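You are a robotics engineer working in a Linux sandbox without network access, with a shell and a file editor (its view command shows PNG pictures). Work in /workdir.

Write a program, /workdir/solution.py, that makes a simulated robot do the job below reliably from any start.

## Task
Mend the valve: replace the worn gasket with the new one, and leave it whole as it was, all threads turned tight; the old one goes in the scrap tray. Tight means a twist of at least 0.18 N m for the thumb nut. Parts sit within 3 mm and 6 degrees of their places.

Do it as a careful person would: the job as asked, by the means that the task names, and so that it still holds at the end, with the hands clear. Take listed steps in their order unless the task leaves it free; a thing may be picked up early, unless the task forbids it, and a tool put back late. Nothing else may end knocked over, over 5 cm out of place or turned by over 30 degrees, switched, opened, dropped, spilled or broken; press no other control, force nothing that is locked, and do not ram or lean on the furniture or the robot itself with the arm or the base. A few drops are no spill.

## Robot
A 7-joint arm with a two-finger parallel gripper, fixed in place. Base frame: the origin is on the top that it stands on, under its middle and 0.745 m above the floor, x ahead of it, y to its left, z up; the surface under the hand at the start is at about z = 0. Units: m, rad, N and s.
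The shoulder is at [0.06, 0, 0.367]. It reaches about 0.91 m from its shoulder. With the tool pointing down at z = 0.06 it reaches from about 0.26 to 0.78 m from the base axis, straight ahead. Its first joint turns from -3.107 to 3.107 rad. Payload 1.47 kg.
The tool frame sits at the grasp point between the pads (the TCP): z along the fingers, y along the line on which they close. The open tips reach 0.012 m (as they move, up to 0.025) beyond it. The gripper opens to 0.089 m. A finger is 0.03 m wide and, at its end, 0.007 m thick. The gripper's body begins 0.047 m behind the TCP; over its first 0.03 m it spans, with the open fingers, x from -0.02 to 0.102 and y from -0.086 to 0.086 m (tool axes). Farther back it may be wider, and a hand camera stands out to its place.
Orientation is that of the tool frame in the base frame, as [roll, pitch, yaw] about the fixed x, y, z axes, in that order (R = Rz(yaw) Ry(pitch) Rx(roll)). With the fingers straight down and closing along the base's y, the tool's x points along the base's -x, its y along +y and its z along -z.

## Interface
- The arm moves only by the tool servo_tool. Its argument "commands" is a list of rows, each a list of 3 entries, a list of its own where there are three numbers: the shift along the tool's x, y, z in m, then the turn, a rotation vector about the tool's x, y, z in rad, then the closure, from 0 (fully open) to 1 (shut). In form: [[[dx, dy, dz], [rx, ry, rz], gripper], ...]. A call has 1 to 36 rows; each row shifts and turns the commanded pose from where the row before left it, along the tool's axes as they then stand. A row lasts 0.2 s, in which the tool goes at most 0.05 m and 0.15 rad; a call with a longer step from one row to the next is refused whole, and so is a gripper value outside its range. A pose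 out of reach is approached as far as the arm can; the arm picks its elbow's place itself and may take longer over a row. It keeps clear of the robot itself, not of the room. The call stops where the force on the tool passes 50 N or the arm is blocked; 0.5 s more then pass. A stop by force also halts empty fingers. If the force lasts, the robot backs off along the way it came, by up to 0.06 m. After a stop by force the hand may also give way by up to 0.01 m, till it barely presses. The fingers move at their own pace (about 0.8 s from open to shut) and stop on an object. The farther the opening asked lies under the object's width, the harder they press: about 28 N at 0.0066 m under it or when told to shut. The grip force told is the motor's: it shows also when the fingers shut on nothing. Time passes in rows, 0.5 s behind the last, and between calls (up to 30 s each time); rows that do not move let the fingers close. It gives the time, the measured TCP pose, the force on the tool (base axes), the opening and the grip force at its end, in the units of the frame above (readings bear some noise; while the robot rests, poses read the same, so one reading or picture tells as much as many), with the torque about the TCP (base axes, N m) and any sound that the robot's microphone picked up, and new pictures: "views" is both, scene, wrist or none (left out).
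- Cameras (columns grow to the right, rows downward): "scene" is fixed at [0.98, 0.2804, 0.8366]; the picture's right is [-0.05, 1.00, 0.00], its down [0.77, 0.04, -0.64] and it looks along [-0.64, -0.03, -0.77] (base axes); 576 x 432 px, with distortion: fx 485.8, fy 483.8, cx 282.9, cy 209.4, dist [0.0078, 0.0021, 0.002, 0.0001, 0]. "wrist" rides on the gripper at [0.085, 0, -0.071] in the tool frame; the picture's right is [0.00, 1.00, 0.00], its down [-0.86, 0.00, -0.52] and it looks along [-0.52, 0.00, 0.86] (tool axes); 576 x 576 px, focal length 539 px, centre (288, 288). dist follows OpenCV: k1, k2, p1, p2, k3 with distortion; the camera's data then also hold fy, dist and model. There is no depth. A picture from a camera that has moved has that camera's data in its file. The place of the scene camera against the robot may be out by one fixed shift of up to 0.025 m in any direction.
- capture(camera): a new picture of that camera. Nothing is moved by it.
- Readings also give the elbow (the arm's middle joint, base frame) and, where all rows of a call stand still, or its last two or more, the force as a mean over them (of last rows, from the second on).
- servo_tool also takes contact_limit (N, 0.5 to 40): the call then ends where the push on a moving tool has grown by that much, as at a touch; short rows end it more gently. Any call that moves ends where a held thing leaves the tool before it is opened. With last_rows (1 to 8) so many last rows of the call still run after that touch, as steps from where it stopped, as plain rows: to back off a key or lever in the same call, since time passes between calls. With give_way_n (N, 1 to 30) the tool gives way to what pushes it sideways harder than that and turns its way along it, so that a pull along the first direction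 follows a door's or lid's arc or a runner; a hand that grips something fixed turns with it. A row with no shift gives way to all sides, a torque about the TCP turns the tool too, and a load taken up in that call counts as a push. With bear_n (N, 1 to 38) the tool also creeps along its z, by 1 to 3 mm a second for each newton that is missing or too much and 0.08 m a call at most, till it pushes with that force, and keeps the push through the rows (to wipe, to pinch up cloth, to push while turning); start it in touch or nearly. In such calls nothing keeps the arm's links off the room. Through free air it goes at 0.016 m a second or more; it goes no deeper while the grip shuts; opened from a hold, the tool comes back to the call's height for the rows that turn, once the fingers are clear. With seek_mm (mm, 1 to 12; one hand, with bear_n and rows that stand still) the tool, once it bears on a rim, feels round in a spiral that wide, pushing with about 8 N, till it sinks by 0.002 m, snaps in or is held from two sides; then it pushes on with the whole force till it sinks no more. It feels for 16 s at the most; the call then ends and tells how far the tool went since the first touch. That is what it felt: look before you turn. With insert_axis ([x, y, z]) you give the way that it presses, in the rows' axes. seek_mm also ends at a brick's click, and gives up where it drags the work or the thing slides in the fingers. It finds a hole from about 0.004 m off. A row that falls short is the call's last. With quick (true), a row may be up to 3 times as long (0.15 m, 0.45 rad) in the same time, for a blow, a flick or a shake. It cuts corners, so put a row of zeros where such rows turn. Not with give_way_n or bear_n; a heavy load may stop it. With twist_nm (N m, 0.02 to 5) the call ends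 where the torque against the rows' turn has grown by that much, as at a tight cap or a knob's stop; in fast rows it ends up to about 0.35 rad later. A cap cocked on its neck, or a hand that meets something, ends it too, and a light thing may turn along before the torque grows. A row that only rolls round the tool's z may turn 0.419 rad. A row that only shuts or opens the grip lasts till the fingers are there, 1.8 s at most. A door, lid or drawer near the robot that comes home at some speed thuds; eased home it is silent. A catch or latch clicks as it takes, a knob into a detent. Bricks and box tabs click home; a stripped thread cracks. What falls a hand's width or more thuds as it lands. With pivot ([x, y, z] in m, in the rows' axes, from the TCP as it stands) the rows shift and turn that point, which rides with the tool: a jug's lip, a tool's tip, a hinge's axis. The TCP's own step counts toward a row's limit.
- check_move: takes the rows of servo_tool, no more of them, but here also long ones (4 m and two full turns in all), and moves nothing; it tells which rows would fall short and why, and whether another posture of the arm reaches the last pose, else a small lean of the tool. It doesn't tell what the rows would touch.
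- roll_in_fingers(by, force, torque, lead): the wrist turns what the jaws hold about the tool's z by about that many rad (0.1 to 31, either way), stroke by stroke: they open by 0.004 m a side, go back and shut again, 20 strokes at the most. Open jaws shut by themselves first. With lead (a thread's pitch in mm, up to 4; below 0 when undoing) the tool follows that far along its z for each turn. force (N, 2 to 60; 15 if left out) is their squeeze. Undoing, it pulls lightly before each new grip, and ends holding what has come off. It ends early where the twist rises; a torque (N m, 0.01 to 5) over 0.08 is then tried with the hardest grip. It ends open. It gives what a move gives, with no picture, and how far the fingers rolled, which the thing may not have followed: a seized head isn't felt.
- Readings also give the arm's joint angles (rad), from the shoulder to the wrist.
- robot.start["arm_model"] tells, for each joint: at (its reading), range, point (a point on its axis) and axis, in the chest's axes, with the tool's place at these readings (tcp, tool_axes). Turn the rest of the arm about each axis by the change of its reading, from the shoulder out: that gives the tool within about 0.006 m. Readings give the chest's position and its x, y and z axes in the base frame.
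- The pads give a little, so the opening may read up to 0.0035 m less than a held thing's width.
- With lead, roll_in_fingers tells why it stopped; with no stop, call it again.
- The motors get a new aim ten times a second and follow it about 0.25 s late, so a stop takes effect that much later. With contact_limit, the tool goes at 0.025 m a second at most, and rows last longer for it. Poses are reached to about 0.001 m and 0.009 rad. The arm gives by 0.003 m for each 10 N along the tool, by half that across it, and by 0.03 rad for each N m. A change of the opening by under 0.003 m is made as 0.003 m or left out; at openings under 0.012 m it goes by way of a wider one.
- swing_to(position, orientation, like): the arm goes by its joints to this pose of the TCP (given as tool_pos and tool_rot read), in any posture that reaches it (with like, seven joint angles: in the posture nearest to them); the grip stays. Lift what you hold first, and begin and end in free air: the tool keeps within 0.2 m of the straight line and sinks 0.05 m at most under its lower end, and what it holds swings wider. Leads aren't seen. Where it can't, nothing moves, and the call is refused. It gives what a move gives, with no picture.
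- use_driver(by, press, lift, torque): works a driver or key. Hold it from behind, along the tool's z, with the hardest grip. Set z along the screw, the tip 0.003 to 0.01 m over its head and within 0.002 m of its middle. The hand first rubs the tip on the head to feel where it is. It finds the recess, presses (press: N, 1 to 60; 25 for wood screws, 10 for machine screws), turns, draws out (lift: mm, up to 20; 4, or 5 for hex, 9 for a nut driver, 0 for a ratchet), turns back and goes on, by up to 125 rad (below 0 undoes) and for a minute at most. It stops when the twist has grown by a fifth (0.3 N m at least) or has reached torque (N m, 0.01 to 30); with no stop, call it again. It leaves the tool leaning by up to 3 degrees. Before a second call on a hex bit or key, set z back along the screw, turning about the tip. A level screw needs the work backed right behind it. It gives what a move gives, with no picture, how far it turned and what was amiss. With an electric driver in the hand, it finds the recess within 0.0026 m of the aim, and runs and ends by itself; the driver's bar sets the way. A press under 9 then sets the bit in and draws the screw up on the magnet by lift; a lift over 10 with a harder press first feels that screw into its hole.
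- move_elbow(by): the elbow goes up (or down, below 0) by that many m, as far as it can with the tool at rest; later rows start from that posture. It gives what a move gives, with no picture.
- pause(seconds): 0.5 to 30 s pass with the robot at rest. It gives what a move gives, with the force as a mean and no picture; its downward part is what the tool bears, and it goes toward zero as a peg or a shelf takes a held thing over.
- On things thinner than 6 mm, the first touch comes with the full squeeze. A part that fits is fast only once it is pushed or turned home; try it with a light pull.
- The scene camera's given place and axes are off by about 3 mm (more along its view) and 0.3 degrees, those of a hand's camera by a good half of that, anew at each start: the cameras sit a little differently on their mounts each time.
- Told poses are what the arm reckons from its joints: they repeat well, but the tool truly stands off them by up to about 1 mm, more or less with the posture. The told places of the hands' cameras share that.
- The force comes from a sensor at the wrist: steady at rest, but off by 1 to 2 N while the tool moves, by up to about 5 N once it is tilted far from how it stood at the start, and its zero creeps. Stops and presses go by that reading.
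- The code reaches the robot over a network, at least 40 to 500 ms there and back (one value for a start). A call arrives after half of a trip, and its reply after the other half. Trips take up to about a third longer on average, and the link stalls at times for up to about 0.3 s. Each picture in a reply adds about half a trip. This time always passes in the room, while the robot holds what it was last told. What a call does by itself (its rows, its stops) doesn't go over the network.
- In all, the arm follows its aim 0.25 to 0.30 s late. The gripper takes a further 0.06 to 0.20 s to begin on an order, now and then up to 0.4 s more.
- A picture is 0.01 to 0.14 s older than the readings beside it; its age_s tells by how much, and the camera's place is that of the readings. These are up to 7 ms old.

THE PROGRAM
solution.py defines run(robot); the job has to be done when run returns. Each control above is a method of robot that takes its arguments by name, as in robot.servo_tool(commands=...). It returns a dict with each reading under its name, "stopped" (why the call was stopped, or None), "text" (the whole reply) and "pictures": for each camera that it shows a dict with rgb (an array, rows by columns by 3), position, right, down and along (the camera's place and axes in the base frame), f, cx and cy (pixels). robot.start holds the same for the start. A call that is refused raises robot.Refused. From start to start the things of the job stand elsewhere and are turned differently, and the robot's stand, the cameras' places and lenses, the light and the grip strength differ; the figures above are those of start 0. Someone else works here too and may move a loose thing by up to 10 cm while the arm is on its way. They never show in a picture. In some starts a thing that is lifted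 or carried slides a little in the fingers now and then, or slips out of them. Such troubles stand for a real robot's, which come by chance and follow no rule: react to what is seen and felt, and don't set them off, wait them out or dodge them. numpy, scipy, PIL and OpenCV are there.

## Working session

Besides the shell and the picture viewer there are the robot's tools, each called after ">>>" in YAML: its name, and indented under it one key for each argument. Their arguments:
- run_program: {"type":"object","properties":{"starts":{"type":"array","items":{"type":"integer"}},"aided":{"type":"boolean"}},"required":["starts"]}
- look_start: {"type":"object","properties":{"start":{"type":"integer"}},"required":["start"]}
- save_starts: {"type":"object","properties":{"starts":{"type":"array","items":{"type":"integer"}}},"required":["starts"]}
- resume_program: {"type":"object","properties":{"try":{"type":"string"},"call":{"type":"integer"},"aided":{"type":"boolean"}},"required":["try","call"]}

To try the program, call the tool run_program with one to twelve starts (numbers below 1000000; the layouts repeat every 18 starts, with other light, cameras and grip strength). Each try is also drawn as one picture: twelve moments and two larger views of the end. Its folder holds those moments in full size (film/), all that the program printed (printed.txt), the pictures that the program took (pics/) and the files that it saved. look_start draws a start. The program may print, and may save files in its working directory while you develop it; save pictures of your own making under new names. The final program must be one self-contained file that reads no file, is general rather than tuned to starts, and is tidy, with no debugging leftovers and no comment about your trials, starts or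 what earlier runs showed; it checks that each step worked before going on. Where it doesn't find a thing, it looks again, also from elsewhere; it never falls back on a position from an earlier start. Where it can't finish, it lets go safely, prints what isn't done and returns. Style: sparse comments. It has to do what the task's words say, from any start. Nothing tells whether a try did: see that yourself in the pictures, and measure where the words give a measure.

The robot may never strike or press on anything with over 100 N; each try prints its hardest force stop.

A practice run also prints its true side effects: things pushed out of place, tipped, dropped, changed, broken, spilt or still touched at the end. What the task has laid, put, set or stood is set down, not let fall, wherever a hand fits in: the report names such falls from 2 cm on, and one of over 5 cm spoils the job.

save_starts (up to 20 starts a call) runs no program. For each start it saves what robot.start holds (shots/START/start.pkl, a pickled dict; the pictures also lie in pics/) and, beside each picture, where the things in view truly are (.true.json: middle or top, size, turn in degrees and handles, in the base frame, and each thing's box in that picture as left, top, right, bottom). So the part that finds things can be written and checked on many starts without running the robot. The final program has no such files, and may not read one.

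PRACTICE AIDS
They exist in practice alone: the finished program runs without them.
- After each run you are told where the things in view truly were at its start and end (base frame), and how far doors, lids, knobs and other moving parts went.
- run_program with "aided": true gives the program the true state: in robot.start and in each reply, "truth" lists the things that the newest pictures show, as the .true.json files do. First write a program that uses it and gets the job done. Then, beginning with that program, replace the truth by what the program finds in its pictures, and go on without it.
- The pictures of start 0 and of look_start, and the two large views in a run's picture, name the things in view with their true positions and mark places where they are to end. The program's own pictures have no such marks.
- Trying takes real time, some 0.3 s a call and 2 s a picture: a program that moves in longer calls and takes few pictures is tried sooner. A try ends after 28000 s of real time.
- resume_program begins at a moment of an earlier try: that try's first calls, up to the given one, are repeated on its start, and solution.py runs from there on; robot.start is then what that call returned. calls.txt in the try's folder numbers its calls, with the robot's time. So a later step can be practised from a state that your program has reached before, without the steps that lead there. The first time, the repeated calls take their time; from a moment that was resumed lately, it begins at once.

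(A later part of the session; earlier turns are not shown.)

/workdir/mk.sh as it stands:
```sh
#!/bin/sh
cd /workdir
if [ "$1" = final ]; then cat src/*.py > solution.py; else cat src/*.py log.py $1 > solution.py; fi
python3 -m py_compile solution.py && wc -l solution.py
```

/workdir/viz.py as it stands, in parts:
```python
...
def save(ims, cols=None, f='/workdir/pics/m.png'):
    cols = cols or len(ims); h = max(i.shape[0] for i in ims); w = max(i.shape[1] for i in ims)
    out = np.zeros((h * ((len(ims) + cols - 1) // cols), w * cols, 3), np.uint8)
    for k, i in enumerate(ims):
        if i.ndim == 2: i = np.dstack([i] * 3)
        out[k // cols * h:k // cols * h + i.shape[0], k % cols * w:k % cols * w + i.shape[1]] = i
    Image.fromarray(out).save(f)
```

```bash
cd /workdir && ./mk.sh final && grep -h "snap" runs/066_start{86,89}/log.txt | cut -c1-150; python3 - <<'EOF'
from PIL import Image
import glob
fs = sorted(glob.glob('/workdir/runs/057_start230/pics/*_wrist.png'))
n = [int(f.split('/')[-1][:3]) for f in fs]; print(n[:18])
pick = [fs[i] for i in (5, 7, 13, 14)]
M = Image.new('RGB', (1152, 1152))
for i, f in enumerate(pick): M.paste(Image.open(f).convert('RGB'), ((i % 2) * 576, (i // 2) * 576))
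M.save('/workdir/pics/handle_ends.png')
EOF
```

```text
1636 solution.py
1001 2619.3     servo_tool {'bear_n': 38, 'give_way_n': 2} z 0.1865 F [1.0, -0.6, 37.7] T -0.02 w 0.0 ['heard: snap'] 
684 1825.0     servo_tool {'bear_n': 26, 'give_way_n': 2} z 0.187 F [0.0, -1.2, 26.5] T 0.02 w 0.0 ['heard: snap'] 
[0, 5, 8, 10, 13, 18, 21, 24, 28, 32, 36, 41, 43, 47, 54, 60, 64, 68]
```

View /workdir/pics/handle_ends.png

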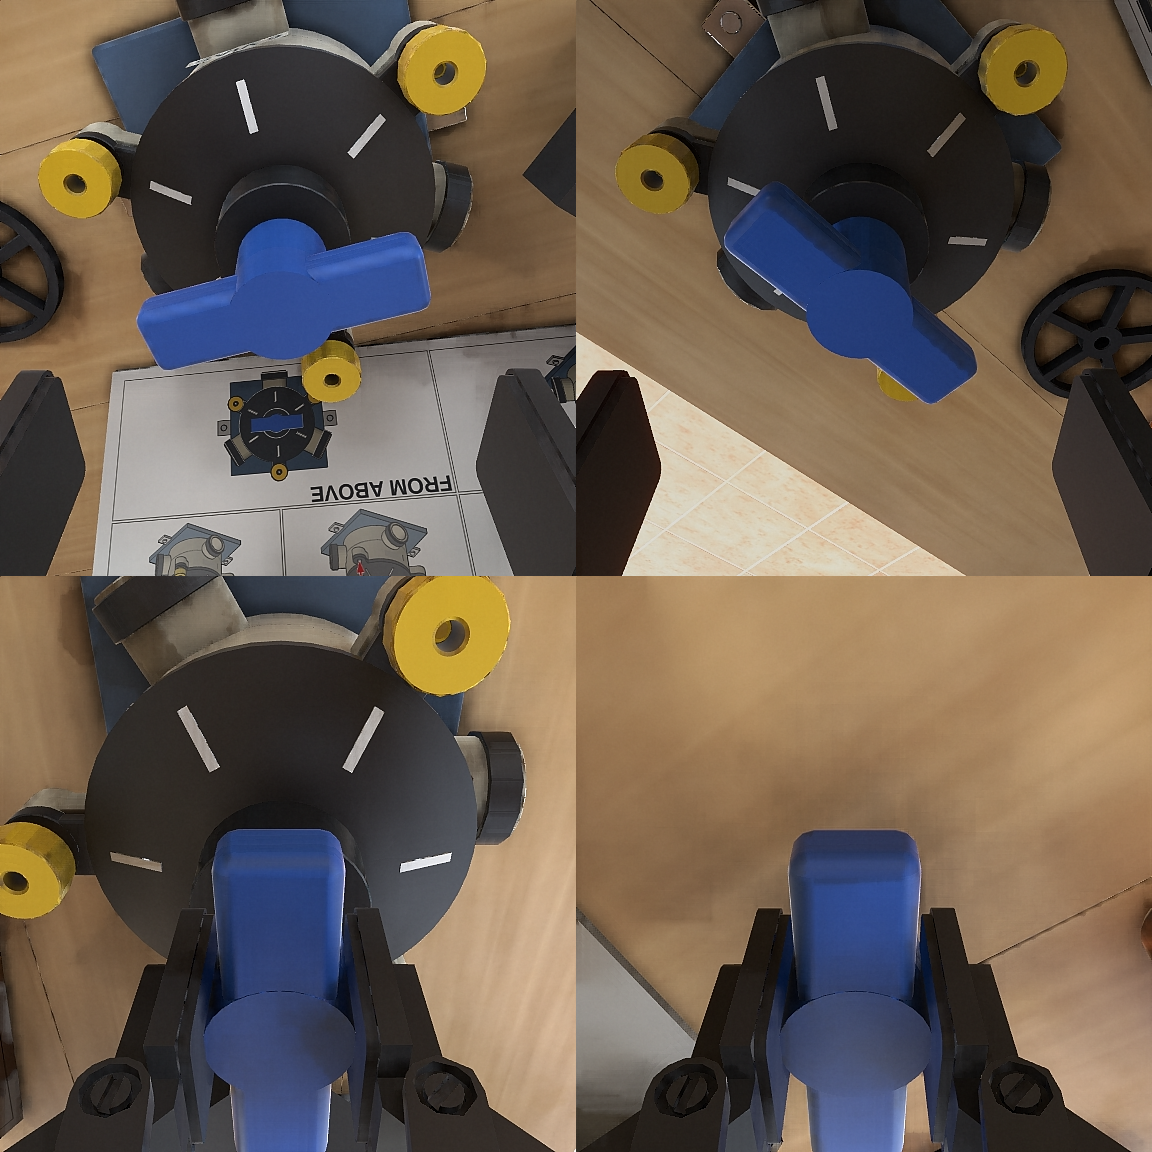

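```bash
cd /workdir && ./mk.sh final && wc -l solution.py && python -m py_compile solution.py && grep -nE "environ|truth|open\(|imwrite|pickle|TODO|debug|DEBUG|np\.save|start [0-9]" solution.py; awk 'length>120' solution.py | wc -l; grep -n "print" solution.py; grep -n "#" solution.py | head -60; cp solution.py /tmp/final_066.py; md5sum solution.py
```

```text
1636 solution.py
1636 solution.py
0
1635:        print(f'Stopped: {reason}. Not done: {", ".join(name for name, *_ in steps)}.')
22:ARM_LENGTH = 0.695  # from the shoulder to the wrist, with a little to spare
27:# Low points of the hand in the tool frame: finger roots, body, camera, the box on its back, and wrist.
128:# Boxes round a finger: half width, inner and outer face from the pad, end from the tip.
223:    if name == 'black':  # shadows on the bench keep its warm hue
558:# Poses of the hand or of the pads on a part; slide is how far the fingers come in from beyond its top.
568:    ring: tuple  # height, inner and outer radius of what shows from above
569:    fold: int  # how many turns of its outline look alike, 0 if all do
570:    lead: float  # how far above its seat it first meets the valve
572:    pinch_holds: tuple = ()  # for turning it over; a gasket has no upside
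573:    spare_holds: tuple = ()  # for getting it out of a corner as it stands
574:    tipped: list = None  # its shape once it has fallen over
575:    marks: tuple = ()  # details that help to tell its sides apart
578:    held: np.ndarray = None  # its pose in the hand
579:    habit: np.ndarray = None  # the grip by which it was taken off
890:TALLEST = 0.29  # above everything on the bench
891:LEANING = [hand_at(0.04 * UP, 0.0, tilt) for tilt in (-0.5, 1.0)]  # as far as the hand can lean over the bench
1039:SEEN = 0.35  # the least share of an outline that has to show
1040:MEDDLING = 0.11  # how far someone else may have moved a loose thing
1041:# Where a part is to go: its poses, the height from which it is felt down, and how closely it has to lie.
1291:        self.gape = FULL_OPEN  # the opening that lets go of what was last gripped
1292:        self.origin = None  # the place from which the load was taken
1293:        self.target = None  # the pose that the hand was last making for
1294:        self.tried = []  # poses of the hand that did not lead to the goal
c7e7d4cfd0dc894f7862d21d40242c90  solution.py
```

```bash
cd /workdir && sed -n 1,560p solution.py
```

```text
"""Replaces the gasket of a six-way valve.

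Parts are found by fitting their outlines to the hand camera's pictures, and are set down by feel.
Poses are 4 x 4 matrices in the base frame; units are m, rad, N and N m.
"""
from collections import namedtuple
from contextlib import suppress
from dataclasses import dataclass
from functools import cached_property
from itertools import combinations, islice, product

import cv2
import numpy as np
from scipy import ndimage
from scipy.optimize import least_squares
from scipy.spatial.transform import Rotation

PI = np.pi
UP = np.array([0.0, 0.0, 1.0])
SHOULDER = np.array([0.06, 0.0, 0.0])
SHOULDER_Z = 0.367
ARM_LENGTH = 0.695  # from the shoulder to the wrist, with a little to spare
WRIST = np.array([0.0, 0.0, -0.247])
FULL_OPEN = 0.0888
LENS = np.array([0.085, 0.0, -0.071])
LENS_AXIS = np.array([-0.517, 0.0, 0.856])
# Low points of the hand in the tool frame: finger roots, body, camera, the box on its back, and wrist.
HAND = np.array([*product((-0.02, 0.02), (-0.05, 0.05), [-0.02]), *product((-0.02, 0.04), (-0.07, 0, 0.07), [-0.047]),
                 *product([0.105], (-0.045, 0, 0.045), [-0.047]), *product([-0.085], (-0.04, 0.04), [-0.08]),
                 *product([-0.05], (-0.04, 0.04), (-0.16, -0.25)), WRIST])


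class Stuck(Exception):
    """A step cannot be finished."""


class Lost(Stuck):
    """A part is not where it was thought to be."""


class Blocked(Stuck):
    """The hand cannot get there this way."""


class Cramped(Blocked):
    """The arm cannot get there in its present posture."""


def wrap(angle, period=2 * PI):
    return (angle + period / 2) % period - period / 2


def polar(radius, angle, z=0.0):
    return np.stack(np.broadcast_arrays(radius * np.cos(angle), radius * np.sin(angle), z), -1)


def frame(pos=(0, 0, 0), turn=(0, 0, 0)):
    T = np.eye(4)
    T[:3, :3] = Rotation.from_rotvec(turn).as_matrix()
    T[:3, 3] = pos
    return T


def level(pos, yaw=0.0):
    return frame(pos, (0, 0, yaw))


def hand_at(pos, yaw, tilt=0.0):
    """Fingers down, the camera's side towards yaw; tilt swings the tips to that side."""
    return level(pos, yaw) @ frame(turn=(PI, 0, 0)) @ frame(turn=(0, tilt, 0))


def raised(T, dz):
    return frame(dz * UP) @ T


def inv(T):
    return np.linalg.inv(T)


def apply(T, points):
    return points @ T[:3, :3].T + T[:3, 3]


def turn_of(T):
    return Rotation.from_matrix(T[:3, :3]).as_rotvec()


def yaw_of(T):
    return np.arctan2(T[1, 0] - T[0, 1], T[0, 0] + T[1, 1])


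def heading_of(T):
    return np.arctan2(T[0, 1], -T[1, 1])


def lean_of(T):
    return np.arccos(np.clip(T[2, 2], -1, 1))


def apart(a, b):
    return np.hypot(a[0] - b[0], a[1] - b[1])


def differ(a, b):
    """How far apart two poses are, and by what angle."""
    return np.linalg.norm(a[:3, 3] - b[:3, 3]), np.linalg.norm(turn_of(inv(a) @ b))


def turns(count):
    return [level((0, 0, 0), 2 * PI * k / count) for k in range(count)]


def tip_reach(opening):
    return np.interp(opening, [0.026, 0.036, 0.045, 0.06, FULL_OPEN], [0.025, 0.0245, 0.0235, 0.021, 0.0125])


def fingertips(opening):
    return np.array(list(product((-0.015, 0.015), (-opening / 2 - 0.01, opening / 2 + 0.01),
                                 [tip_reach(opening - 0.012)])))


def headroom(hand, opening):
    """How far the hand may sink before it comes too near the bench."""
    return min(apply(hand, fingertips(opening))[:, 2].min() - 0.0015, apply(hand, HAND)[:, 2].min() - 0.008)


# Boxes round a finger: half width, inner and outer face from the pad, end from the tip.
FINGER = [(0.0155, -0.0002, 0.0085, 0.0), (0.011, 0.005, 0.015, -0.017), (0.014, 0.005, 0.032, -0.042)]


def ramp(value, low, high):
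    return np.clip((value - low) / (high - low), 0, 1)


def blobs(mask, least):
    _, _, stats, middles = cv2.connectedComponentsWithStats(mask.astype(np.uint8))
    return [middles[k] for k in np.argsort(-stats[:, 4]) if k and stats[k, 4] >= least]


def sample(image, uv):
    uv = uv.astype(np.float32)
    return cv2.remap(image, uv[..., 0], uv[..., 1], cv2.INTER_LINEAR, borderMode=cv2.BORDER_REPLICATE)


class Picture:
    def __init__(self, data, hand=None, opening=None):
        self.rgb = np.asarray(data['rgb'], np.uint8)
        self.eye = np.eye(4)
        self.eye[:3] = np.array([data['right'], data['down'], data['along'], data['position']]).T
        self.focal = np.array([data['f'], data.get('fy', data['f'])])
        self.centre = np.array([data['cx'], data['cy']])
        self.size = np.array(self.rgb.shape[1::-1])
        self.hand, self.opening = hand, opening
        self.balance = np.ones(3, np.float32)
        self.colours = {}
        if np.any(data.get('dist', 0)):
            K = np.array([[self.focal[0], 0, self.centre[0]], [0, self.focal[1], self.centre[1]], [0, 0, 1]])
            self.rgb = cv2.undistort(self.rgb, K, np.array(data['dist'], float))
        self.smooth = cv2.GaussianBlur(self.rgb.astype(np.float32), (0, 0), 0.8)

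    def project(self, points):
        q = (points - self.eye[:3, 3]) @ self.eye[:3, :3]
        return q[..., :2] / np.maximum(q[..., 2:], 1e-3) * self.focal + self.centre - 0.5

    def rays(self, uv):
        flat = (np.asarray(uv) + 0.5 - self.centre) / self.focal
        return flat @ self.eye[:3, :2].T + self.eye[:3, 2]

    def unproject(self, uv, z):
        ray = self.rays(uv)
        return self.eye[:3, 3] + ray * (z - self.eye[2, 3]) / np.minimum(ray[..., 2:], -1e-3)

    def pixel(self, image, uv, default=0):
        ij = np.rint(uv).astype(int)
        inside = np.all((ij >= 0) & (ij < self.size), -1)
        ij[~inside] = 0
        return np.where(inside, image[ij[..., 1], ij[..., 0]], default)

    def read(self, image, points, default=0):
        return self.pixel(image, self.project(points), default)

    @cached_property
    def clear(self):
        """The pixels that are off the border and not covered by the fingers."""
        mask = np.zeros(self.rgb.shape[:2], np.uint8)
        mask[4:-4, 4:-4] = 1
        if self.hand is not None:
            tip = tip_reach(self.opening)
            for side in (-1, 1):
                for half, near, far, end in FINGER:
                    corners = list(product((-half, half), side * (self.opening / 2 + np.array([near, far])),
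                                           (tip + end, tip - 0.065)))
                    uv = self.project(apply(self.hand, np.array(corners)))
                    cv2.fillConvexPoly(mask, cv2.convexHull(np.rint(uv).astype(np.int32)), 0)
        return mask > 0

    def colour(self, name):
        if name not in self.colours:
            self.colours[name] = colour_map(name, cv2.split(self.smooth * self.balance)).astype(np.float32)
        return self.colours[name]

    def paint_out(self, name, points):
        """Takes the thing with these corners out of that colour's map."""
        hull = cv2.convexHull(np.rint(self.project(points)).astype(np.int32))
        cv2.fillConvexPoly(self.colour(name), hull, 0)
        cv2.polylines(self.colour(name), [hull], True, 0, 3)


def excess(a, b, rgb):
    return (a - b) / (np.maximum.reduce(rgb) + 12)


def colour_map(name, rgb):
    """Rises by about 1 from other things to a thing of that colour."""
    r, g, b = rgb
    if name == 'yellow':
        return 2 * ramp(excess(np.minimum(2 * g - r, r), b, rgb), 0.04, 0.38)
    if name == 'blue':
        return 2 * ramp(excess(b, np.maximum(r, g), rgb), 0.03, 0.39)
    if name == 'dark':
        return -np.log(r + g + b + 30) / 0.5
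    if name == 'black':  # shadows on the bench keep its warm hue
        dark = colour_map('dark', rgb)
        return (dark - np.median(dark)) * (1 - ramp(excess(r, b, rgb), 0.13, 0.28))
    if name in ('white', 'grey'):
        return np.log(b + 10) / 0.35
    warm, sunny = ramp(excess(r, g, rgb), 0.22, 0.36), ramp(excess(g, b, rgb), 0.11, 0.19)
    return warm * (sunny if name == 'orange' else 1 - sunny)


PLAN_CELL = 0.003


class Solid:
    """A tube (size: its radius) or a box (size: its half sides), upright in its frame."""

    def __init__(self, colour, low, high, size, hole=0.0, at=np.eye(4)):
        self.colour, self.low, self.high, self.size, self.hole, self.at = colour, low, high, size, hole, at
        self.round = np.isscalar(size)

    def moved(self, T):
        return Solid(self.colour, self.low, self.high, self.size, self.hole, T @ self.at)

    @cached_property
    def rims(self):
        if self.round:
            return [circle(r, z) for r in (self.size, self.hole) if r for z in (self.low, self.high)]
        x, y = self.size
        corners = np.array(list(product((-x, x), (-y, y), (self.low, self.high))))
        return [segment(a, b) for a, b in combinations(corners, 2) if np.sum(a != b) == 1]

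    def edges(self, eye):
        """Points on the lines that may show as edges from there, and the lines' directions."""
        lines = list(self.rims)
        x, y, _ = apply(inv(self.at), eye)
        if self.round and np.hypot(x, y) > self.size:
            for angle in np.arctan2(y, x) + np.array([-1, 1]) * np.arccos(self.size / np.hypot(x, y)):
                lines.append(segment(polar(self.size, angle, self.low), polar(self.size, angle, self.high)))
        points, along = (np.concatenate(a) for a in zip(*lines))
        return apply(self.at, points), along @ self.at[:3, :3].T

    def depth(self, eye, rays):
        start, rays = apply(inv(self.at), eye), rays @ self.at[:3, :3] + 1e-12
        spans = [np.sort((np.array([self.low, self.high]) - start[2]) / rays[:, 2:], 1).T]
        if self.round:
            spans.append(chord(start, rays, self.size))
        else:
            spans += [np.sort((np.array([-h, h]) - start[k]) / rays[:, k:k + 1], 1).T for k, h in enumerate(self.size)]
        enter, leave = np.max([s[0] for s in spans], 0), np.min([s[1] for s in spans], 0)
        if self.hole:
            a, b = chord(start, rays, self.hole)
            enter = np.where((a < enter) & (enter < b), b, enter)
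        return np.where((enter < leave) & (enter > 0), enter, np.inf)


def circle(radius, z):
    angles = np.linspace(0, 2 * PI, int(2 * PI * radius / 0.002), endpoint=False)
    return polar(radius, angles, z), polar(1.0, angles + PI / 2)


def segment(a, b):
    length = np.linalg.norm(b - a)
    share = (np.arange(int(length / 0.002) + 1) + 0.5) / (int(length / 0.002) + 1)
    return a + share[:, None] * (b - a), np.tile((b - a) / length, (len(share), 1))


def chord(start, rays, radius):
    square = np.sum(rays[:, :2] ** 2, 1)
    middle = -rays[:, :2] @ start[:2] / square
    half = np.sqrt(np.maximum(middle ** 2 - (start[:2] @ start[:2] - radius ** 2) / square, 0))
    return middle - half, middle + half


def outline(picture, solids, T):
    """The visible colour borders: points in the model's frame, outward image normals and colours."""
    eye = apply(inv(T), picture.eye[:3, 3])
    edges = [s.edges(eye) for s in solids if s.colour]
    points, along = (np.concatenate(a) for a in zip(*edges))
    own = np.repeat([s.colour for s in solids if s.colour], [len(e[0]) for e in edges])
    uv = picture.project(apply(T, points))
    normal = (picture.project(apply(T, points + 1e-4 * along)) - uv)[:, ::-1] * [1, -1]
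    normal /= np.linalg.norm(normal, axis=1, keepdims=True) + 1e-12
    distance = (apply(T, points) - picture.eye[:3, 3]) @ picture.eye[:3, 2]
    names = np.array([s.colour for s in solids] + [''])
    inside = []
    for side in (-0.3, 0.3):
        rays = picture.rays(uv + side * normal) @ T[:3, :3]
        depths = np.array([s.depth(eye, rays) for s in solids] + [distance + 1])
        inside.append((names[depths.argmin(0)] == own, depths.min(0) - distance))
    (same_a, gap_a), (same_b, gap_b) = inside
    keep = (same_a != same_b) & (np.abs(np.where(same_a, gap_a, gap_b)) < 0.004) & (np.minimum(gap_a, gap_b) > -0.004)
    keep &= picture.pixel(picture.clear, uv, False)
    return points[keep], (normal * np.where(same_a, 1, -1)[:, None])[keep], own[keep]


def colour_along(picture, colours, uv):
    """Each colour's map at that colour's rows of uv."""
    values = np.zeros(uv.shape[:-1], np.float32)
    for name in set(colours):
        values[colours == name] = sample(picture.colour(name), uv[colours == name])
    return values


def match_edges(picture, solids, T, reach):
    """For each point of the outline, the nearby edge in the picture and how sure it is."""
    points, normal, colours = outline(picture, solids, T)
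    if not len(points):
        return points, normal, normal, np.zeros(0)
    steps = np.arange(-reach - 2, reach + 2.1, 0.5)
    uv = picture.project(apply(T, points))
    lines = uv[:, None] + steps[:, None] * normal[:, None]
    shade, rgb = colour_along(picture, colours, lines), sample(picture.smooth, lines)
    sure = np.clip(shade[:, :-8] - shade[:, 8:], 0, 1)
    slope = np.linalg.norm(rgb[:, 2:] - rgb[:, :-2], axis=-1)
    best = np.argmax(np.sqrt(slope[:, 3:-3]) * sure * np.exp(-0.5 * (steps[4:-4] / reach) ** 2), 1)
    rows = np.arange(len(points))
    a, b, c = (slope[rows, best + k] for k in (2, 3, 4))
    offset = steps[best + 4] + np.clip(0.25 * (a - c) / np.minimum(a - 2 * b + c, -1e-3), -0.5, 0.5)
    return points, normal, uv + offset[:, None] * normal, sure[rows, best]


Fit = namedtuple('Fit', 'quality pose')


def shifted(guess, about, change):
    return about @ frame(change[:3], change[3:]) @ inv(about) @ guess


def fit(pictures, shape, guess, spread, about, x):
    """Draws the outline onto the pictures' edges, from x spreads away from the guess."""
    def misses(x):
        T = shifted(guess, about, x * spread)
        return np.concatenate([np.sum((picture.project(apply(T, points)) - found) * normal, 1)
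                               for picture, (points, normal, found, _) in zip(pictures, edges)])

    for reach in (7, 7, 5, 4, 3, 2, 2):
        pose = shifted(guess, about, x * spread)
        edges = [match_edges(picture, shape(pose), pose, reach) for picture in pictures]
        sure = np.concatenate([e[3] for e in edges])
        if sure.sum() < 8:
            return Fit(0.0, guess)
        miss = misses(x)
        J = np.stack([(misses(x + 0.01 * step) - miss) / 0.01 for step in np.eye(6)], 1)
        change = np.zeros(6)
        for tolerance in np.geomspace(reach, max(reach / 4, 0.9), 4):
            weight = sure / (1 + ((miss + J @ change) / tolerance) ** 2) ** 2 * 60 * len(pictures) / len(sure)
            change = -np.linalg.solve(J.T * weight @ J + np.eye(6), J.T * weight @ miss + x)
        x = x + change
    quality = np.sum(sure * (np.abs(misses(x)) < 1.5)) / max(len(sure), 25 * len(pictures))
    return Fit(quality, shifted(guess, about, x * spread))


def rate(picture, solids, guess, about, changes, blur):
    """How well the colours agree with the outline for each small change of the guess."""
    points, normal, colours = outline(picture, solids, guess)
    if len(points) < 15:
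        return np.zeros(len(changes))
    some = np.linspace(0, len(points) - 1, min(len(points), 100)).astype(int)
    turned = Rotation.from_rotvec(changes[:, 3:]).as_matrix()
    moved = np.moveaxis(turned @ apply(inv(about) @ guess, points[some]).T, 2, 0) + changes[:, :3]
    uv = picture.project(apply(about, moved))
    width = max(blur * picture.focal[0] / np.linalg.norm(guess[:3, 3] - picture.eye[:3, 3]), 1.5)
    inner, outer = (colour_along(picture, colours[some], uv + s * normal[some, None]) for s in (-width, width))
    return np.clip(inner - outer, -0.3, 1).mean(0)


def shortlist(pictures, shape, guesses, spread, about, keep, blur=0.0015, tries=500):
    """The guesses that rate best, each with the axes it is moved about and its best move, in spreads."""
    random, rated = np.random.default_rng(0), []
    for guess in guesses:
        axes, x = about(guess), random.normal(size=(tries, 6)) * (spread > 0)
        x[0] = 0
        score = sum(rate(picture, shape(guess), guess, axes, x * spread, blur) for picture in pictures)
        rated.append((score.max(), guess, axes, x[score.argmax()]))
    return [entry[1:] for entry in sorted(rated, key=lambda entry: -entry[0])[:keep]]


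def best_of(fits):
    return max(fits, key=lambda found: found.quality, default=Fit(0.0, None))


def locate(pictures, shape, guesses, spread, about=lambda T: level(T[:3, 3])):
    """The best fit near any of the guesses, which may be off by spread along and round the axes about them."""
    spread = np.array(spread, float)
    starts = shortlist(pictures, shape, guesses * max(4 // len(guesses), 1), spread, about, 4)
    return best_of(fit(pictures, shape, guess, spread, axes, x) for guess, axes, x in starts)


def explore(pictures, shape, guesses, slack, about):
    """Narrows many coarse guesses down to a few fits."""
    first = guesses[0]
    for keep, share, blur in ((40, 1.0, 0.0035), (16, 0.5, 0.0025), (8, 0.3, 0.0015)):
        spread = share * np.repeat([slack, 0.16], 3)
        starts = shortlist(pictures, shape, guesses, spread, about, keep, blur, 250)
        guesses = [shifted(guess, axes, x * spread) for guess, axes, x in starts]
    spread = np.repeat([slack / 2, 0.15], 3)
    return [fit(pictures, shape, guess, spread, about(guess), np.zeros(6)) for guess in [first, *guesses]]


def plan_view(picture, z):
    """A grid on the plane at z, its pixels in the picture, and which of them show."""
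    steps = np.arange(-0.5, 0.5, PLAN_CELL)
    x, y = np.meshgrid(steps, steps, indexing='ij')
    grid = picture.unproject(picture.centre, z) + np.stack([x, y, 0 * x], -1)
    uv = picture.project(grid)
    return grid, uv, picture.pixel(picture.clear, uv, False).astype(np.float32)


def stencil(radius):
    half = int(radius / PLAN_CELL) + 4
    return PLAN_CELL * np.mgrid[-half:half + 1, -half:half + 1]


def likely_places(picture, colour, z, inner, outer):
    """Where on the plane at z the picture shows a ring or disc of that colour, the plainest first."""
    grid, uv, seen = plan_view(picture, z)
    shade = sample(picture.colour(colour), uv) * seen
    r = np.hypot(*stencil(outer))
    ring = (inner <= r) & (r <= outer)
    means = []
    for kernel in (ring, ~ring & (inner - 0.009 < r) & (r < outer + 0.009)):
        kernel = (kernel / kernel.sum()).astype(np.float32)
        share = cv2.filter2D(seen, -1, kernel)
        means.append(np.where(share > 0.55, cv2.filter2D(shade, -1, kernel) / np.maximum(share, 0.1), np.nan))
    response = np.nan_to_num(means[0] - means[1])
    peaks = (response > 0.15) & (response == ndimage.maximum_filter(response, 9))
    return grid[peaks][np.argsort(-response[peaks])[:30]]


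STUD_ANGLES = np.radians([90, 210, 330])
STUD_CIRCLE = 0.076
SPOKE_ANGLES = np.radians(90 + 72 * np.arange(5))


def placed(solids, T):
    return [s.moved(T) for s in solids]


def spread_round(angles, solids):
    return [s for a in angles for s in placed(solids, level((0, 0, 0), a))]


def gasket_shape(colour):
    spoke = Solid(colour, 0, 0.009, (0.017, 0.0035), at=frame((0.028, 0, 0)))
    return [Solid(colour, 0, 0.009, 0.05, 0.043), Solid(colour, 0, 0.009, 0.013, 0.0048),
            *spread_round(SPOKE_ANGLES, [spoke])]


NUT = [Solid('yellow', 0, 0.007, 0.008), Solid('yellow', 0.007, 0.019, 0.013)]
HANDLE = [Solid('blue', 0.0005, 0.035, 0.015), Solid('blue', 0.0206, 0.0345, (0.0398, 0.0091)),
          Solid('blue', 0.0236, 0.033, (0.0415, 0.0091)), Solid('blue', 0.0236, 0.033, (0.0398, 0.0105))]
LID = [Solid('dark', 0, 0.0078, 0.0602), Solid('dark', 0.0078, 0.04, 0.023),
       *spread_round(STUD_ANGLES, [Solid('dark', 0, 0.0065, 0.012, at=frame((STUD_CIRCLE, 0, 0))),
                                   Solid('dark', 0, 0.0065, (0.006, 0.0103), at=frame((0.064, 0, 0)))]),
       *spread_round(np.radians(range(30, 360, 60)),
                     [Solid('white', 0, 0.0002, (0.0092, 0.0016), at=frame((0.044, 0, 0.014), (0, 0.375, 0)))])]
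ROTOR = [Solid('grey', 0.0005, 0.0085, 0.05), Solid('white', 0.0115, 0.0117, 0.0477),
         Solid('', 0.012, 0.039, 0.0185), Solid('', 0.039, 0.085, 0.0095)]
WASHER = [Solid('red', 0, 0.006, 0.0169, 0.0102)]
BORE = [Solid('dark', z, z + 0.0001, 0.0033) for z in (-0.0001, 0.019)]
SPINDLE = [Solid('grey', 0.0005, 0.0115, 0.05), Solid('grey', 0.0115, 0.085, 0.009)]
BODY = [Solid('', 0, 0.08, 0.06, 0.0525)]
GASKET_Z, ROTOR_Z, WASHER_Z, LID_Z, NUT_Z, HANDLE_Z = 0.054, 0.063, 0.094, 0.08, 0.086, 0.128
VALVE = [*placed(LID, frame(LID_Z * UP)), *placed(HANDLE, frame(HANDLE_Z * UP)),
         *spread_round(STUD_ANGLES, placed(NUT, frame((STUD_CIRCLE, 0, NUT_Z))))]


def spot_valve(picture):
    """A rough pose of the whole valve from its handle and nuts."""
    blue = ramp(picture.colour('blue'), 1.1, 1.7)
    yellow = cv2.GaussianBlur(ramp(picture.colour('yellow'), 0.45, 1.15), (0, 0), 2)
    steps = np.arange(-0.018, 0.0181, 0.003)
    dx, dy, yaw = (a.ravel() for a in np.meshgrid(steps, steps, np.radians(np.arange(0, 360, 4))))
    best = Fit(0.0, None)
    for uv in blobs(blue > 0.5, 60)[:8]:
        middle = picture.unproject(uv, 0.154) * [1, 1, 0] + np.stack([dx, dy, 0 * dx], -1)
        nuts = picture.read(yellow, middle[:, None] + polar(STUD_CIRCLE, yaw[:, None] + STUD_ANGLES, 0.1))
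        bar = picture.read(blue, middle[:, None] + polar(np.linspace(-0.036, 0.036, 7), yaw[:, None], 0.158))
        lid = picture.read(np.maximum(yellow, blue), middle[:, None] + polar(0.05, yaw[:, None] + STUD_ANGLES, 0.09))
        score = nuts.mean(1) * bar.mean(1) * (1 - 0.3 * lid.mean(1))
        if score.max() > best.quality:
            turn = wrap(yaw - yaw[score.argmax()])
            near = (score > 0.9 * score.max()) & (abs(turn) < 0.3)
            best = Fit(score.max(), level(middle[near].mean(0), yaw[score.argmax()] + turn[near].mean()))
    return best


def spot_tray(picture):
    """The orange tray; the quality is the share of it that shows."""
    grid, uv, seen = plan_view(picture, 0.018)
    orange, red = (sample(picture.colour(name), uv) for name in ('orange', 'red'))
    votes = seen * (2 * orange + red - 1)
    x, y = stencil(0.1)
    best = Fit(0.0, None)
    for yaw in np.radians(np.arange(0, 90, 6)):
        along, across = x * np.cos(yaw) + y * np.sin(yaw), y * np.cos(yaw) - x * np.sin(yaw)
        square = (np.maximum(abs(along), abs(across)) < 0.073).astype(np.float32)
        score = cv2.filter2D(votes, -1, square / square.sum(), borderType=cv2.BORDER_CONSTANT)
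        if score.max() > best.quality:
            best = Fit(score.max(), level(grid.reshape(-1, 3)[score.argmax()] * [1, 1, 0], yaw))
    return best


def calibrate(sightings, mount):
    """The valve's pose and the camera's on the hand, from (picture, pose seen, its accuracy) at several headings."""
    marks = np.vstack([polar(0.06, STUD_ANGLES, 0.095), [(0, 0, 0.16)]])
    first = sightings[-1][1] * 1
    first[2, 3] = 0

    def unknowns(x):
        return first @ level(x[:3], x[3]), mount @ frame(x[4:7], x[7:])

    def misses(x):
        valve, lens = unknowns(x)
        seen = [(apply(p.hand @ lens @ inv(p.eye) @ T, marks) - apply(valve, marks)).ravel() / (2 * accuracy)
                for p, T, accuracy in sightings]
        return np.concatenate([*seen, x[2:3] / 0.0003, x[4:7] / 0.002, x[7:] / 0.003])

    return unknowns(least_squares(misses, np.zeros(10), x_scale=0.001).x)


def rib_turn(picture, T):
    """By how much the rotor's six ribs stand turned from where T has them."""
    angles = np.radians(np.arange(0, 360, 0.5))
    points = apply(T, polar(np.linspace(0.026, 0.044, 12)[:, None], angles, 0.013))
    uv = picture.project(points)
    grey = sample(picture.smooth, uv).sum(-1)
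    busy = np.abs(np.roll(grey, 1, 1) - np.roll(grey, -1, 1))
    hidden = np.min([s.moved(T).depth(picture.eye[:3, 3], picture.rays(uv).reshape(-1, 3)) for s in ROTOR[2:]], 0)
    seen = picture.pixel(picture.clear, uv, False) & np.isinf(hidden).reshape(grey.shape)
    seen = ndimage.minimum_filter1d(seen, 9, mode='wrap')
    folded = [a.reshape(-1, 120).sum(0) for a in (np.sqrt(busy) * seen, seen)]
    profile = ndimage.gaussian_filter1d(folded[0] / np.maximum(folded[1], 1), 6, mode='wrap')
    return wrap(angles[profile.argmax()], PI / 3)


# Poses of the hand or of the pads on a part; slide is how far the fingers come in from beyond its top.
Hold = namedtuple('Hold', 'frames width opening slide', defaults=[0.0])
TIPPED = 0.72
```

>>> run_program:
  starts: [234,235,236,237,238,239,240,241,242,243,244,245]

```text
start 234: the program ran to its end; ended at 1174 s after 465 calls; force stops 0; side effects: none; picture: runs/067_start234/film.png
truly, at the start (base frame, m): new gasket middle [0.493, 0.31, 0.005], turned -9.0 degrees; valve rotor middle [0.329, 0.308, 0.106], turned 45.0 degrees; valve lid middle [0.319, 0.317, 0.1], turned 45.0 degrees; thumb nut middle [0.275, 0.361, 0.095], turned 45.0 degrees; thumb nut middle [0.309, 0.234, 0.096], turned 45.0 degrees; thumb nut middle [0.402, 0.327, 0.096], turned 45.0 degrees; valve handle middle [0.329, 0.308, 0.145], turned 45.0 degrees; valve scrap top [0.626, 0.421, 0.004], turned -52.0 degrees; leaflet middle [0.194, 0.542, 0.133], turned 30.0 degrees
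truly, at the end (base frame, m): valve lid middle [0.319, 0.318, 0.1], turned 45.0 degrees; thumb nut middle [0.275, 0.361, 0.096], turned 55.0 degrees; thumb nut middle [0.309, 0.234, 0.096], turned 125.0 degrees; thumb nut middle [0.402, 0.327, 0.096], turned 74.0 degrees; valve handle middle [0.329, 0.308, 0.145], turned 45.0 degrees; worn gasket middle [0.626, 0.422, 0.009], turned 136.0 degrees; valve scrap top [0.627, 0.422, 0.004], turned -52.0 degrees; leaflet middle [0.194, 0.542, 0.133], turned 30.0 degrees

start 235: the program ran to its end; ended at 1216 s after 477 calls; force stops 0; side effects: none; picture: runs/067_start235/film.png
truly, at the start (base frame, m): new gasket middle [0.381, 0.471, 0.005], turned -51.0 degrees; valve rotor middle [0.223, 0.343, 0.106], turned 45.0 degrees; valve lid middle [0.213, 0.353, 0.1], turned 45.0 degrees; thumb nut middle [0.169, 0.397, 0.095], turned 45.0 degrees; thumb nut middle [0.203, 0.27, 0.096], turned 45.0 degrees; thumb nut middle [0.296, 0.363, 0.096], turned 45.0 degrees; valve handle middle [0.223, 0.343, 0.145], turned 45.0 degrees; valve scrap top [0.435, 0.647, 0.004], turned 45.0 degrees
truly, at the end (base frame, m): valve rotor middle [0.223, 0.343, 0.106], turned 45.0 degrees; valve lid middle [0.214, 0.352, 0.1], turned 45.0 degrees; thumb nut middle [0.169, 0.397, 0.096], turned -121.0 degrees; thumb nut middle [0.203, 0.27, 0.096], turned 121.0 degrees; thumb nut middle [0.296, 0.363, 0.096], turned 110.0 degrees; valve handle middle [0.223, 0.343, 0.145], turned 45.0 degrees; worn gasket middle [0.435, 0.649, 0.009], turned 142.0 degrees; valve scrap top [0.435, 0.647, 0.004], turned 45.0 degrees

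start 236: the program ran to its end; ended at 1148 s after 444 calls; force stops 0; side effects: none; picture: runs/067_start236/film.png
truly, at the start (base frame, m): new gasket middle [0.266, 0.534, 0.005], turned 135.0 degrees; valve lid middle [0.213, 0.353, 0.1], turned 45.0 degrees; thumb nut middle [0.169, 0.397, 0.095], turned 45.0 degrees; thumb nut middle [0.203, 0.269, 0.096], turned 45.0 degrees; thumb nut middle [0.296, 0.363, 0.096], turned 45.0 degrees; valve handle middle [0.223, 0.343, 0.145], turned 45.0 degrees; valve scrap top [0.435, 0.647, 0.004], turned 45.0 degrees
truly, at the end (base frame, m): valve lid middle [0.213, 0.353, 0.1], turned 45.0 degrees; thumb nut middle [0.169, 0.397, 0.096], turned -116.0 degrees; thumb nut middle [0.203, 0.269, 0.096], turned 120.0 degrees; thumb nut middle [0.296, 0.363, 0.096], turned 60.0 degrees; valve handle middle [0.223, 0.344, 0.145], turned 45.0 degrees; worn gasket middle [0.435, 0.648, 0.009], turned 143.0 degrees; valve scrap top [0.435, 0.647, 0.004], turned 45.0 degrees

start 237: the program ran to its end; ended at 1134 s after 451 calls; force stops 0; side effects: none; picture: runs/067_start237/film.png
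truly, at the start (base frame, m): new gasket middle [0.386, 0.32, 0.005], turned -60.0 degrees; valve rotor middle [0.223, 0.272, 0.106], turned 45.0 degrees; valve lid middle [0.213, 0.282, 0.1], turned 45.0 degrees; thumb nut middle [0.169, 0.326, 0.095], turned 45.0 degrees; thumb nut middle [0.203, 0.199, 0.096], turned 45.0 degrees; thumb nut middle [0.296, 0.292, 0.096], turned 45.0 degrees; valve handle middle [0.223, 0.272, 0.145], turned 45.0 degrees; valve scrap top [0.435, 0.576, 0.004], turned 45.0 degrees; scrap tray middle [0.435, 0.576, 0.011], turned 45.0 degrees
truly, at the end (base frame, m): valve rotor middle [0.223, 0.273, 0.106], turned 45.0 degrees; valve lid middle [0.213, 0.282, 0.1], turned 45.0 degrees; thumb nut middle [0.169, 0.326, 0.096], turned 170.0 degrees; thumb nut middle [0.203, 0.199, 0.096], turned 111.0 degrees; thumb nut middle [0.296, 0.292, 0.096], turned 50.0 degrees; valve handle middle [0.223, 0.273, 0.145], turned 45.0 degrees; worn gasket middle [0.434, 0.576, 0.009], turned 148.0 degrees; valve scrap top [0.435, 0.577, 0.004], turned 45.0 degrees

start 238: the program ran to its end; ended at 1127 s after 438 calls; force stops 0; side effects: none; picture: runs/067_start238/film.png
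truly, at the start (base frame, m): new gasket middle [0.459, 0.361, 0.005], turned 85.0 degrees; valve lid middle [0.248, 0.317, 0.1], turned 45.0 degrees; thumb nut middle [0.204, 0.361, 0.095], turned 45.0 degrees; thumb nut middle [0.238, 0.234, 0.096], turned 45.0 degrees; thumb nut middle [0.332, 0.327, 0.096], turned 45.0 degrees; valve handle middle [0.258, 0.308, 0.145], turned 45.0 degrees; valve scrap top [0.47, 0.612, 0.004], turned 45.0 degrees
truly, at the end (base frame, m): valve lid middle [0.249, 0.317, 0.1], turned 45.0 degrees; thumb nut middle [0.204, 0.361, 0.096], turned 106.0 degrees; thumb nut middle [0.238, 0.234, 0.096], turned 138.0 degrees; thumb nut middle [0.332, 0.327, 0.096], turned -48.0 degrees; valve handle middle [0.259, 0.308, 0.145], turned 45.0 degrees; worn gasket middle [0.473, 0.613, 0.009], turned 142.0 degrees; valve scrap top [0.471, 0.612, 0.004], turned 45.0 degrees

start 239: the program ran to its end; ended at 1596 s after 590 calls; force stops 0; side effects: none; picture: runs/067_start239/film.png
truly, at the start (base frame, m): new gasket middle [0.383, -0.334, 0.005], turned 57.0 degrees; valve lid middle [0.247, -0.178, 0.1], turned -45.0 degrees; thumb nut middle [0.291, -0.134, 0.095], turned -45.0 degrees; thumb nut middle [0.163, -0.168, 0.096], turned -45.0 degrees; thumb nut middle [0.257, -0.261, 0.096], turned -45.0 degrees; valve handle middle [0.237, -0.187, 0.145], turned -45.0 degrees; valve scrap top [0.541, -0.4, 0.004], turned -45.0 degrees
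truly, at the end (base frame, m): valve lid middle [0.247, -0.178, 0.1], turned -45.0 degrees; thumb nut middle [0.291, -0.134, 0.096], turned 108.0 degrees; thumb nut middle [0.163, -0.168, 0.096], turned 60.0 degrees; thumb nut middle [0.257, -0.261, 0.096], turned 5.0 degrees; valve handle middle [0.237, -0.187, 0.145], turned -45.0 degrees; worn gasket middle [0.543, -0.4, 0.009], turned 42.0 degrees; valve scrap top [0.541, -0.4, 0.004], turned -45.0 degrees

start 240: the program ran to its end; ended at 1291 s after 445 calls; force stops 0; side effects: none; picture: runs/067_start240/film.png
truly, at the start (base frame, m): new gasket middle [0.204, 0.383, 0.005], turned 159.0 degrees; valve rotor middle [0.294, 0.272, 0.106], turned 45.0 degrees; valve lid middle [0.284, 0.282, 0.1], turned 45.0 degrees; thumb nut middle [0.24, 0.326, 0.095], turned 45.0 degrees; thumb nut middle [0.274, 0.199, 0.096], turned 45.0 degrees; thumb nut middle [0.367, 0.292, 0.096], turned 45.0 degrees; valve handle middle [0.294, 0.272, 0.145], turned 45.0 degrees; valve scrap top [0.506, 0.576, 0.004], turned 45.0 degrees
truly, at the end (base frame, m): valve lid middle [0.284, 0.282, 0.1], turned 45.0 degrees; thumb nut middle [0.24, 0.326, 0.096], turned -130.0 degrees; thumb nut middle [0.274, 0.199, 0.096], turned 134.0 degrees; thumb nut middle [0.367, 0.292, 0.096], turned -59.0 degrees; valve handle middle [0.294, 0.272, 0.145], turned 45.0 degrees; worn gasket middle [0.507, 0.579, 0.009], turned 142.0 degrees; valve scrap top [0.506, 0.577, 0.004], turned 45.0 degrees

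start 241: the program ran to its end; ended at 1335 s after 470 calls; force stops 0; side effects: none; picture: runs/067_start241/film.png
truly, at the start (base frame, m): new gasket middle [0.383, 0.368, 0.005], turned 11.0 degrees; valve rotor middle [0.223, 0.272, 0.106], turned 45.0 degrees; valve lid middle [0.213, 0.282, 0.1], turned 45.0 degrees; thumb nut middle [0.169, 0.326, 0.095], turned 45.0 degrees; thumb nut middle [0.203, 0.199, 0.096], turned 45.0 degrees; thumb nut middle [0.296, 0.292, 0.096], turned 45.0 degrees; valve handle middle [0.223, 0.272, 0.145], turned 45.0 degrees; valve scrap top [0.435, 0.576, 0.004], turned 45.0 degrees; leaflet middle [0.055, 0.551, 0.133], turned 64.0 degrees
truly, at the end (base frame, m): valve lid middle [0.213, 0.282, 0.1], turned 45.0 degrees; thumb nut middle [0.169, 0.326, 0.096], turned 170.0 degrees; thumb nut middle [0.203, 0.199, 0.096], turned 105.0 degrees; thumb nut middle [0.296, 0.292, 0.096], turned 38.0 degrees; valve handle middle [0.223, 0.272, 0.145], turned 46.0 degrees; worn gasket middle [0.434, 0.578, 0.009], turned 148.0 degrees; valve scrap top [0.435, 0.577, 0.004], turned 45.0 degrees

start 242: the program ran to its end; ended at 1343 s after 468 calls; force stops 0; side effects: none; picture: runs/067_start242/film.png
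truly, at the start (base frame, m): new gasket middle [0.463, -0.026, 0.005], turned 171.0 degrees; valve lid middle [0.3, 0.099, 0.1], turned 0.0 degrees; thumb nut middle [0.3, 0.161, 0.095], turned 0.0 degrees; thumb nut middle [0.234, 0.047, 0.096], turned 0.0 degrees; thumb nut middle [0.366, 0.047, 0.096], turned 0.0 degrees; valve handle middle [0.3, 0.085, 0.145], turned 0.0 degrees; valve scrap top [0.665, 0.15, 0.004], turned 0.0 degrees
truly, at the end (base frame, m): valve lid middle [0.3, 0.099, 0.1], turned 0.0 degrees; thumb nut middle [0.3, 0.161, 0.096], turned -158.0 degrees; thumb nut middle [0.234, 0.047, 0.096], turned -179.0 degrees; thumb nut middle [0.366, 0.047, 0.096], turned 10.0 degrees; valve handle middle [0.3, 0.085, 0.145], turned 0.0 degrees; worn gasket middle [0.667, 0.152, 0.009], turned 100.0 degrees; valve scrap top [0.665, 0.15, 0.004], turned 0.0 degrees

start 243: the program ran to its end; ended at 1465 s after 517 calls; force stops 0; side effects: none; picture: runs/067_start243/film.png
truly, at the start (base frame, m): new gasket middle [0.364, -0.388, 0.005], turned 171.0 degrees; valve lid middle [0.282, -0.142, 0.1], turned -45.0 degrees; thumb nut middle [0.326, -0.098, 0.095], turned -45.0 degrees; thumb nut middle [0.199, -0.132, 0.096], turned -45.0 degrees; thumb nut middle [0.292, -0.225, 0.096], turned -45.0 degrees; valve handle middle [0.272, -0.152, 0.145], turned -45.0 degrees; valve scrap top [0.576, -0.364, 0.004], turned -45.0 degrees
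truly, at the end (base frame, m): valve lid middle [0.282, -0.142, 0.1], turned -45.0 degrees; thumb nut middle [0.326, -0.098, 0.096], turned 107.0 degrees; thumb nut middle [0.199, -0.132, 0.096], turned 128.0 degrees; thumb nut middle [0.292, -0.225, 0.096], turned -31.0 degrees; valve handle middle [0.272, -0.151, 0.145], turned -45.0 degrees; worn gasket middle [0.579, -0.367, 0.009], turned 62.0 degrees; valve scrap top [0.577, -0.364, 0.004], turned -45.0 degrees; leaflet middle [0.411, 0.072, 0.133], turned -30.0 degrees

start 244: the program ran to its end; ended at 1116 s after 438 calls; force stops 0; side effects: none; picture: runs/067_start244/film.png
truly, at the start (base frame, m): new gasket middle [0.493, 0.435, 0.005], turned -135.0 degrees; valve rotor middle [0.294, 0.343, 0.106], turned 45.0 degrees; valve lid middle [0.284, 0.353, 0.1], turned 45.0 degrees; thumb nut middle [0.24, 0.397, 0.095], turned 45.0 degrees; thumb nut middle [0.274, 0.269, 0.096], turned 45.0 degrees; thumb nut middle [0.367, 0.363, 0.096], turned 45.0 degrees; valve handle middle [0.294, 0.343, 0.145], turned 45.0 degrees; valve scrap top [0.506, 0.647, 0.004], turned 45.0 degrees; leaflet middle [0.139, 0.608, 0.133], turned 46.0 degrees
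truly, at the end (base frame, m): valve rotor middle [0.294, 0.343, 0.106], turned 45.0 degrees; valve lid middle [0.284, 0.353, 0.1], turned 45.0 degrees; thumb nut middle [0.24, 0.397, 0.096], turned 178.0 degrees; thumb nut middle [0.274, 0.269, 0.096], turned 127.0 degrees; thumb nut middle [0.367, 0.363, 0.096], turned -52.0 degrees; valve handle middle [0.294, 0.343, 0.145], turned 45.0 degrees; worn gasket middle [0.508, 0.648, 0.009], turned 143.0 degrees; valve scrap top [0.506, 0.647, 0.004], turned 45.0 degrees; leaflet middle [0.139, 0.608, 0.133], turned 46.0 degrees

start 245: the program ran to its end; ended at 1132 s after 453 calls; force stops 0; side effects: none; picture: runs/067_start245/film.png
truly, at the start (base frame, m): new gasket middle [0.699, -0.102, 0.005], turned 40.0 degrees; valve lid middle [0.5, -0.101, 0.1], turned 0.0 degrees; thumb nut middle [0.5, -0.039, 0.095], turned 0.0 degrees; thumb nut middle [0.434, -0.153, 0.096], turned 0.0 degrees; thumb nut middle [0.566, -0.153, 0.096], turned 0.0 degrees; valve handle middle [0.5, -0.115, 0.145], turned 0.0 degrees; valve scrap top [0.865, -0.05, 0.004], turned 0.0 degrees; leaflet middle [0.399, 0.108, 0.133], turned -2.0 degrees
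truly, at the end (base frame, m): valve lid middle [0.501, -0.101, 0.1], turned 0.0 degrees; thumb nut middle [0.5, -0.039, 0.096], turned -11.0 degrees; thumb nut middle [0.434, -0.153, 0.096], turned 103.0 degrees; thumb nut middle [0.566, -0.153, 0.096], turned 171.0 degrees; valve handle middle [0.5, -0.115, 0.145], turned 0.0 degrees; worn gasket middle [0.865, -0.046, 0.009], turned 80.0 degrees; valve scrap top [0.866, -0.05, 0.004], turned 0.0 degrees; leaflet middle [0.399, 0.108, 0.133], turned -2.0 degrees
```

```bash
cd /workdir && md5sum solution.py /tmp/final_066.py && for d in runs/067_start*; do echo "== $d: $(wc -c < $d/printed.txt) bytes printed; $(wc -l < $d/calls.txt) calls"; cat $d/printed.txt; done; ls runs/067_start239 runs/067_start239/film; tail -15 runs/067_start239/calls.txt
```

```text
c7e7d4cfd0dc894f7862d21d40242c90  solution.py
c7e7d4cfd0dc894f7862d21d40242c90  /tmp/final_066.py
== runs/067_start234: 0 bytes printed; 465 calls
== runs/067_start235: 0 bytes printed; 477 calls
== runs/067_start236: 0 bytes printed; 444 calls
== runs/067_start237: 0 bytes printed; 451 calls
== runs/067_start238: 0 bytes printed; 438 calls
== runs/067_start239: 0 bytes printed; 590 calls
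== runs/067_start240: 0 bytes printed; 445 calls
== runs/067_start241: 0 bytes printed; 470 calls
== runs/067_start242: 0 bytes printed; 468 calls
== runs/067_start243: 0 bytes printed; 517 calls
== runs/067_start244: 0 bytes printed; 438 calls
== runs/067_start245: 0 bytes printed; 453 calls
runs/067_start239:
calls.txt
film
film.png
pics
printed.txt
solution.py

runs/067_start239/film:
00_0s.png
01_39s.png
02_102s.png
03_157s.png
04_255s.png
05_359s.png
06_562s.png
07_788s.png
08_977s.png
09_1153s.png
10_1427s.png
11_1596s.png
576 1566.8 s servo_tool
577 1569.9 s servo_tool
578 1573.0 s servo_tool
579 1576.1 s servo_tool
580 1577.8 s servo_tool
581 1580.8 s servo_tool
582 1585.2 s servo_tool
583 1585.3 s capture
584 1585.7 s capture
585 1589.5 s servo_tool
586 1590.6 s servo_tool
587 1590.8 s capture
588 1593.2 s servo_tool
589 1594.9 s servo_tool
590 1596.0 s servo_tool
```

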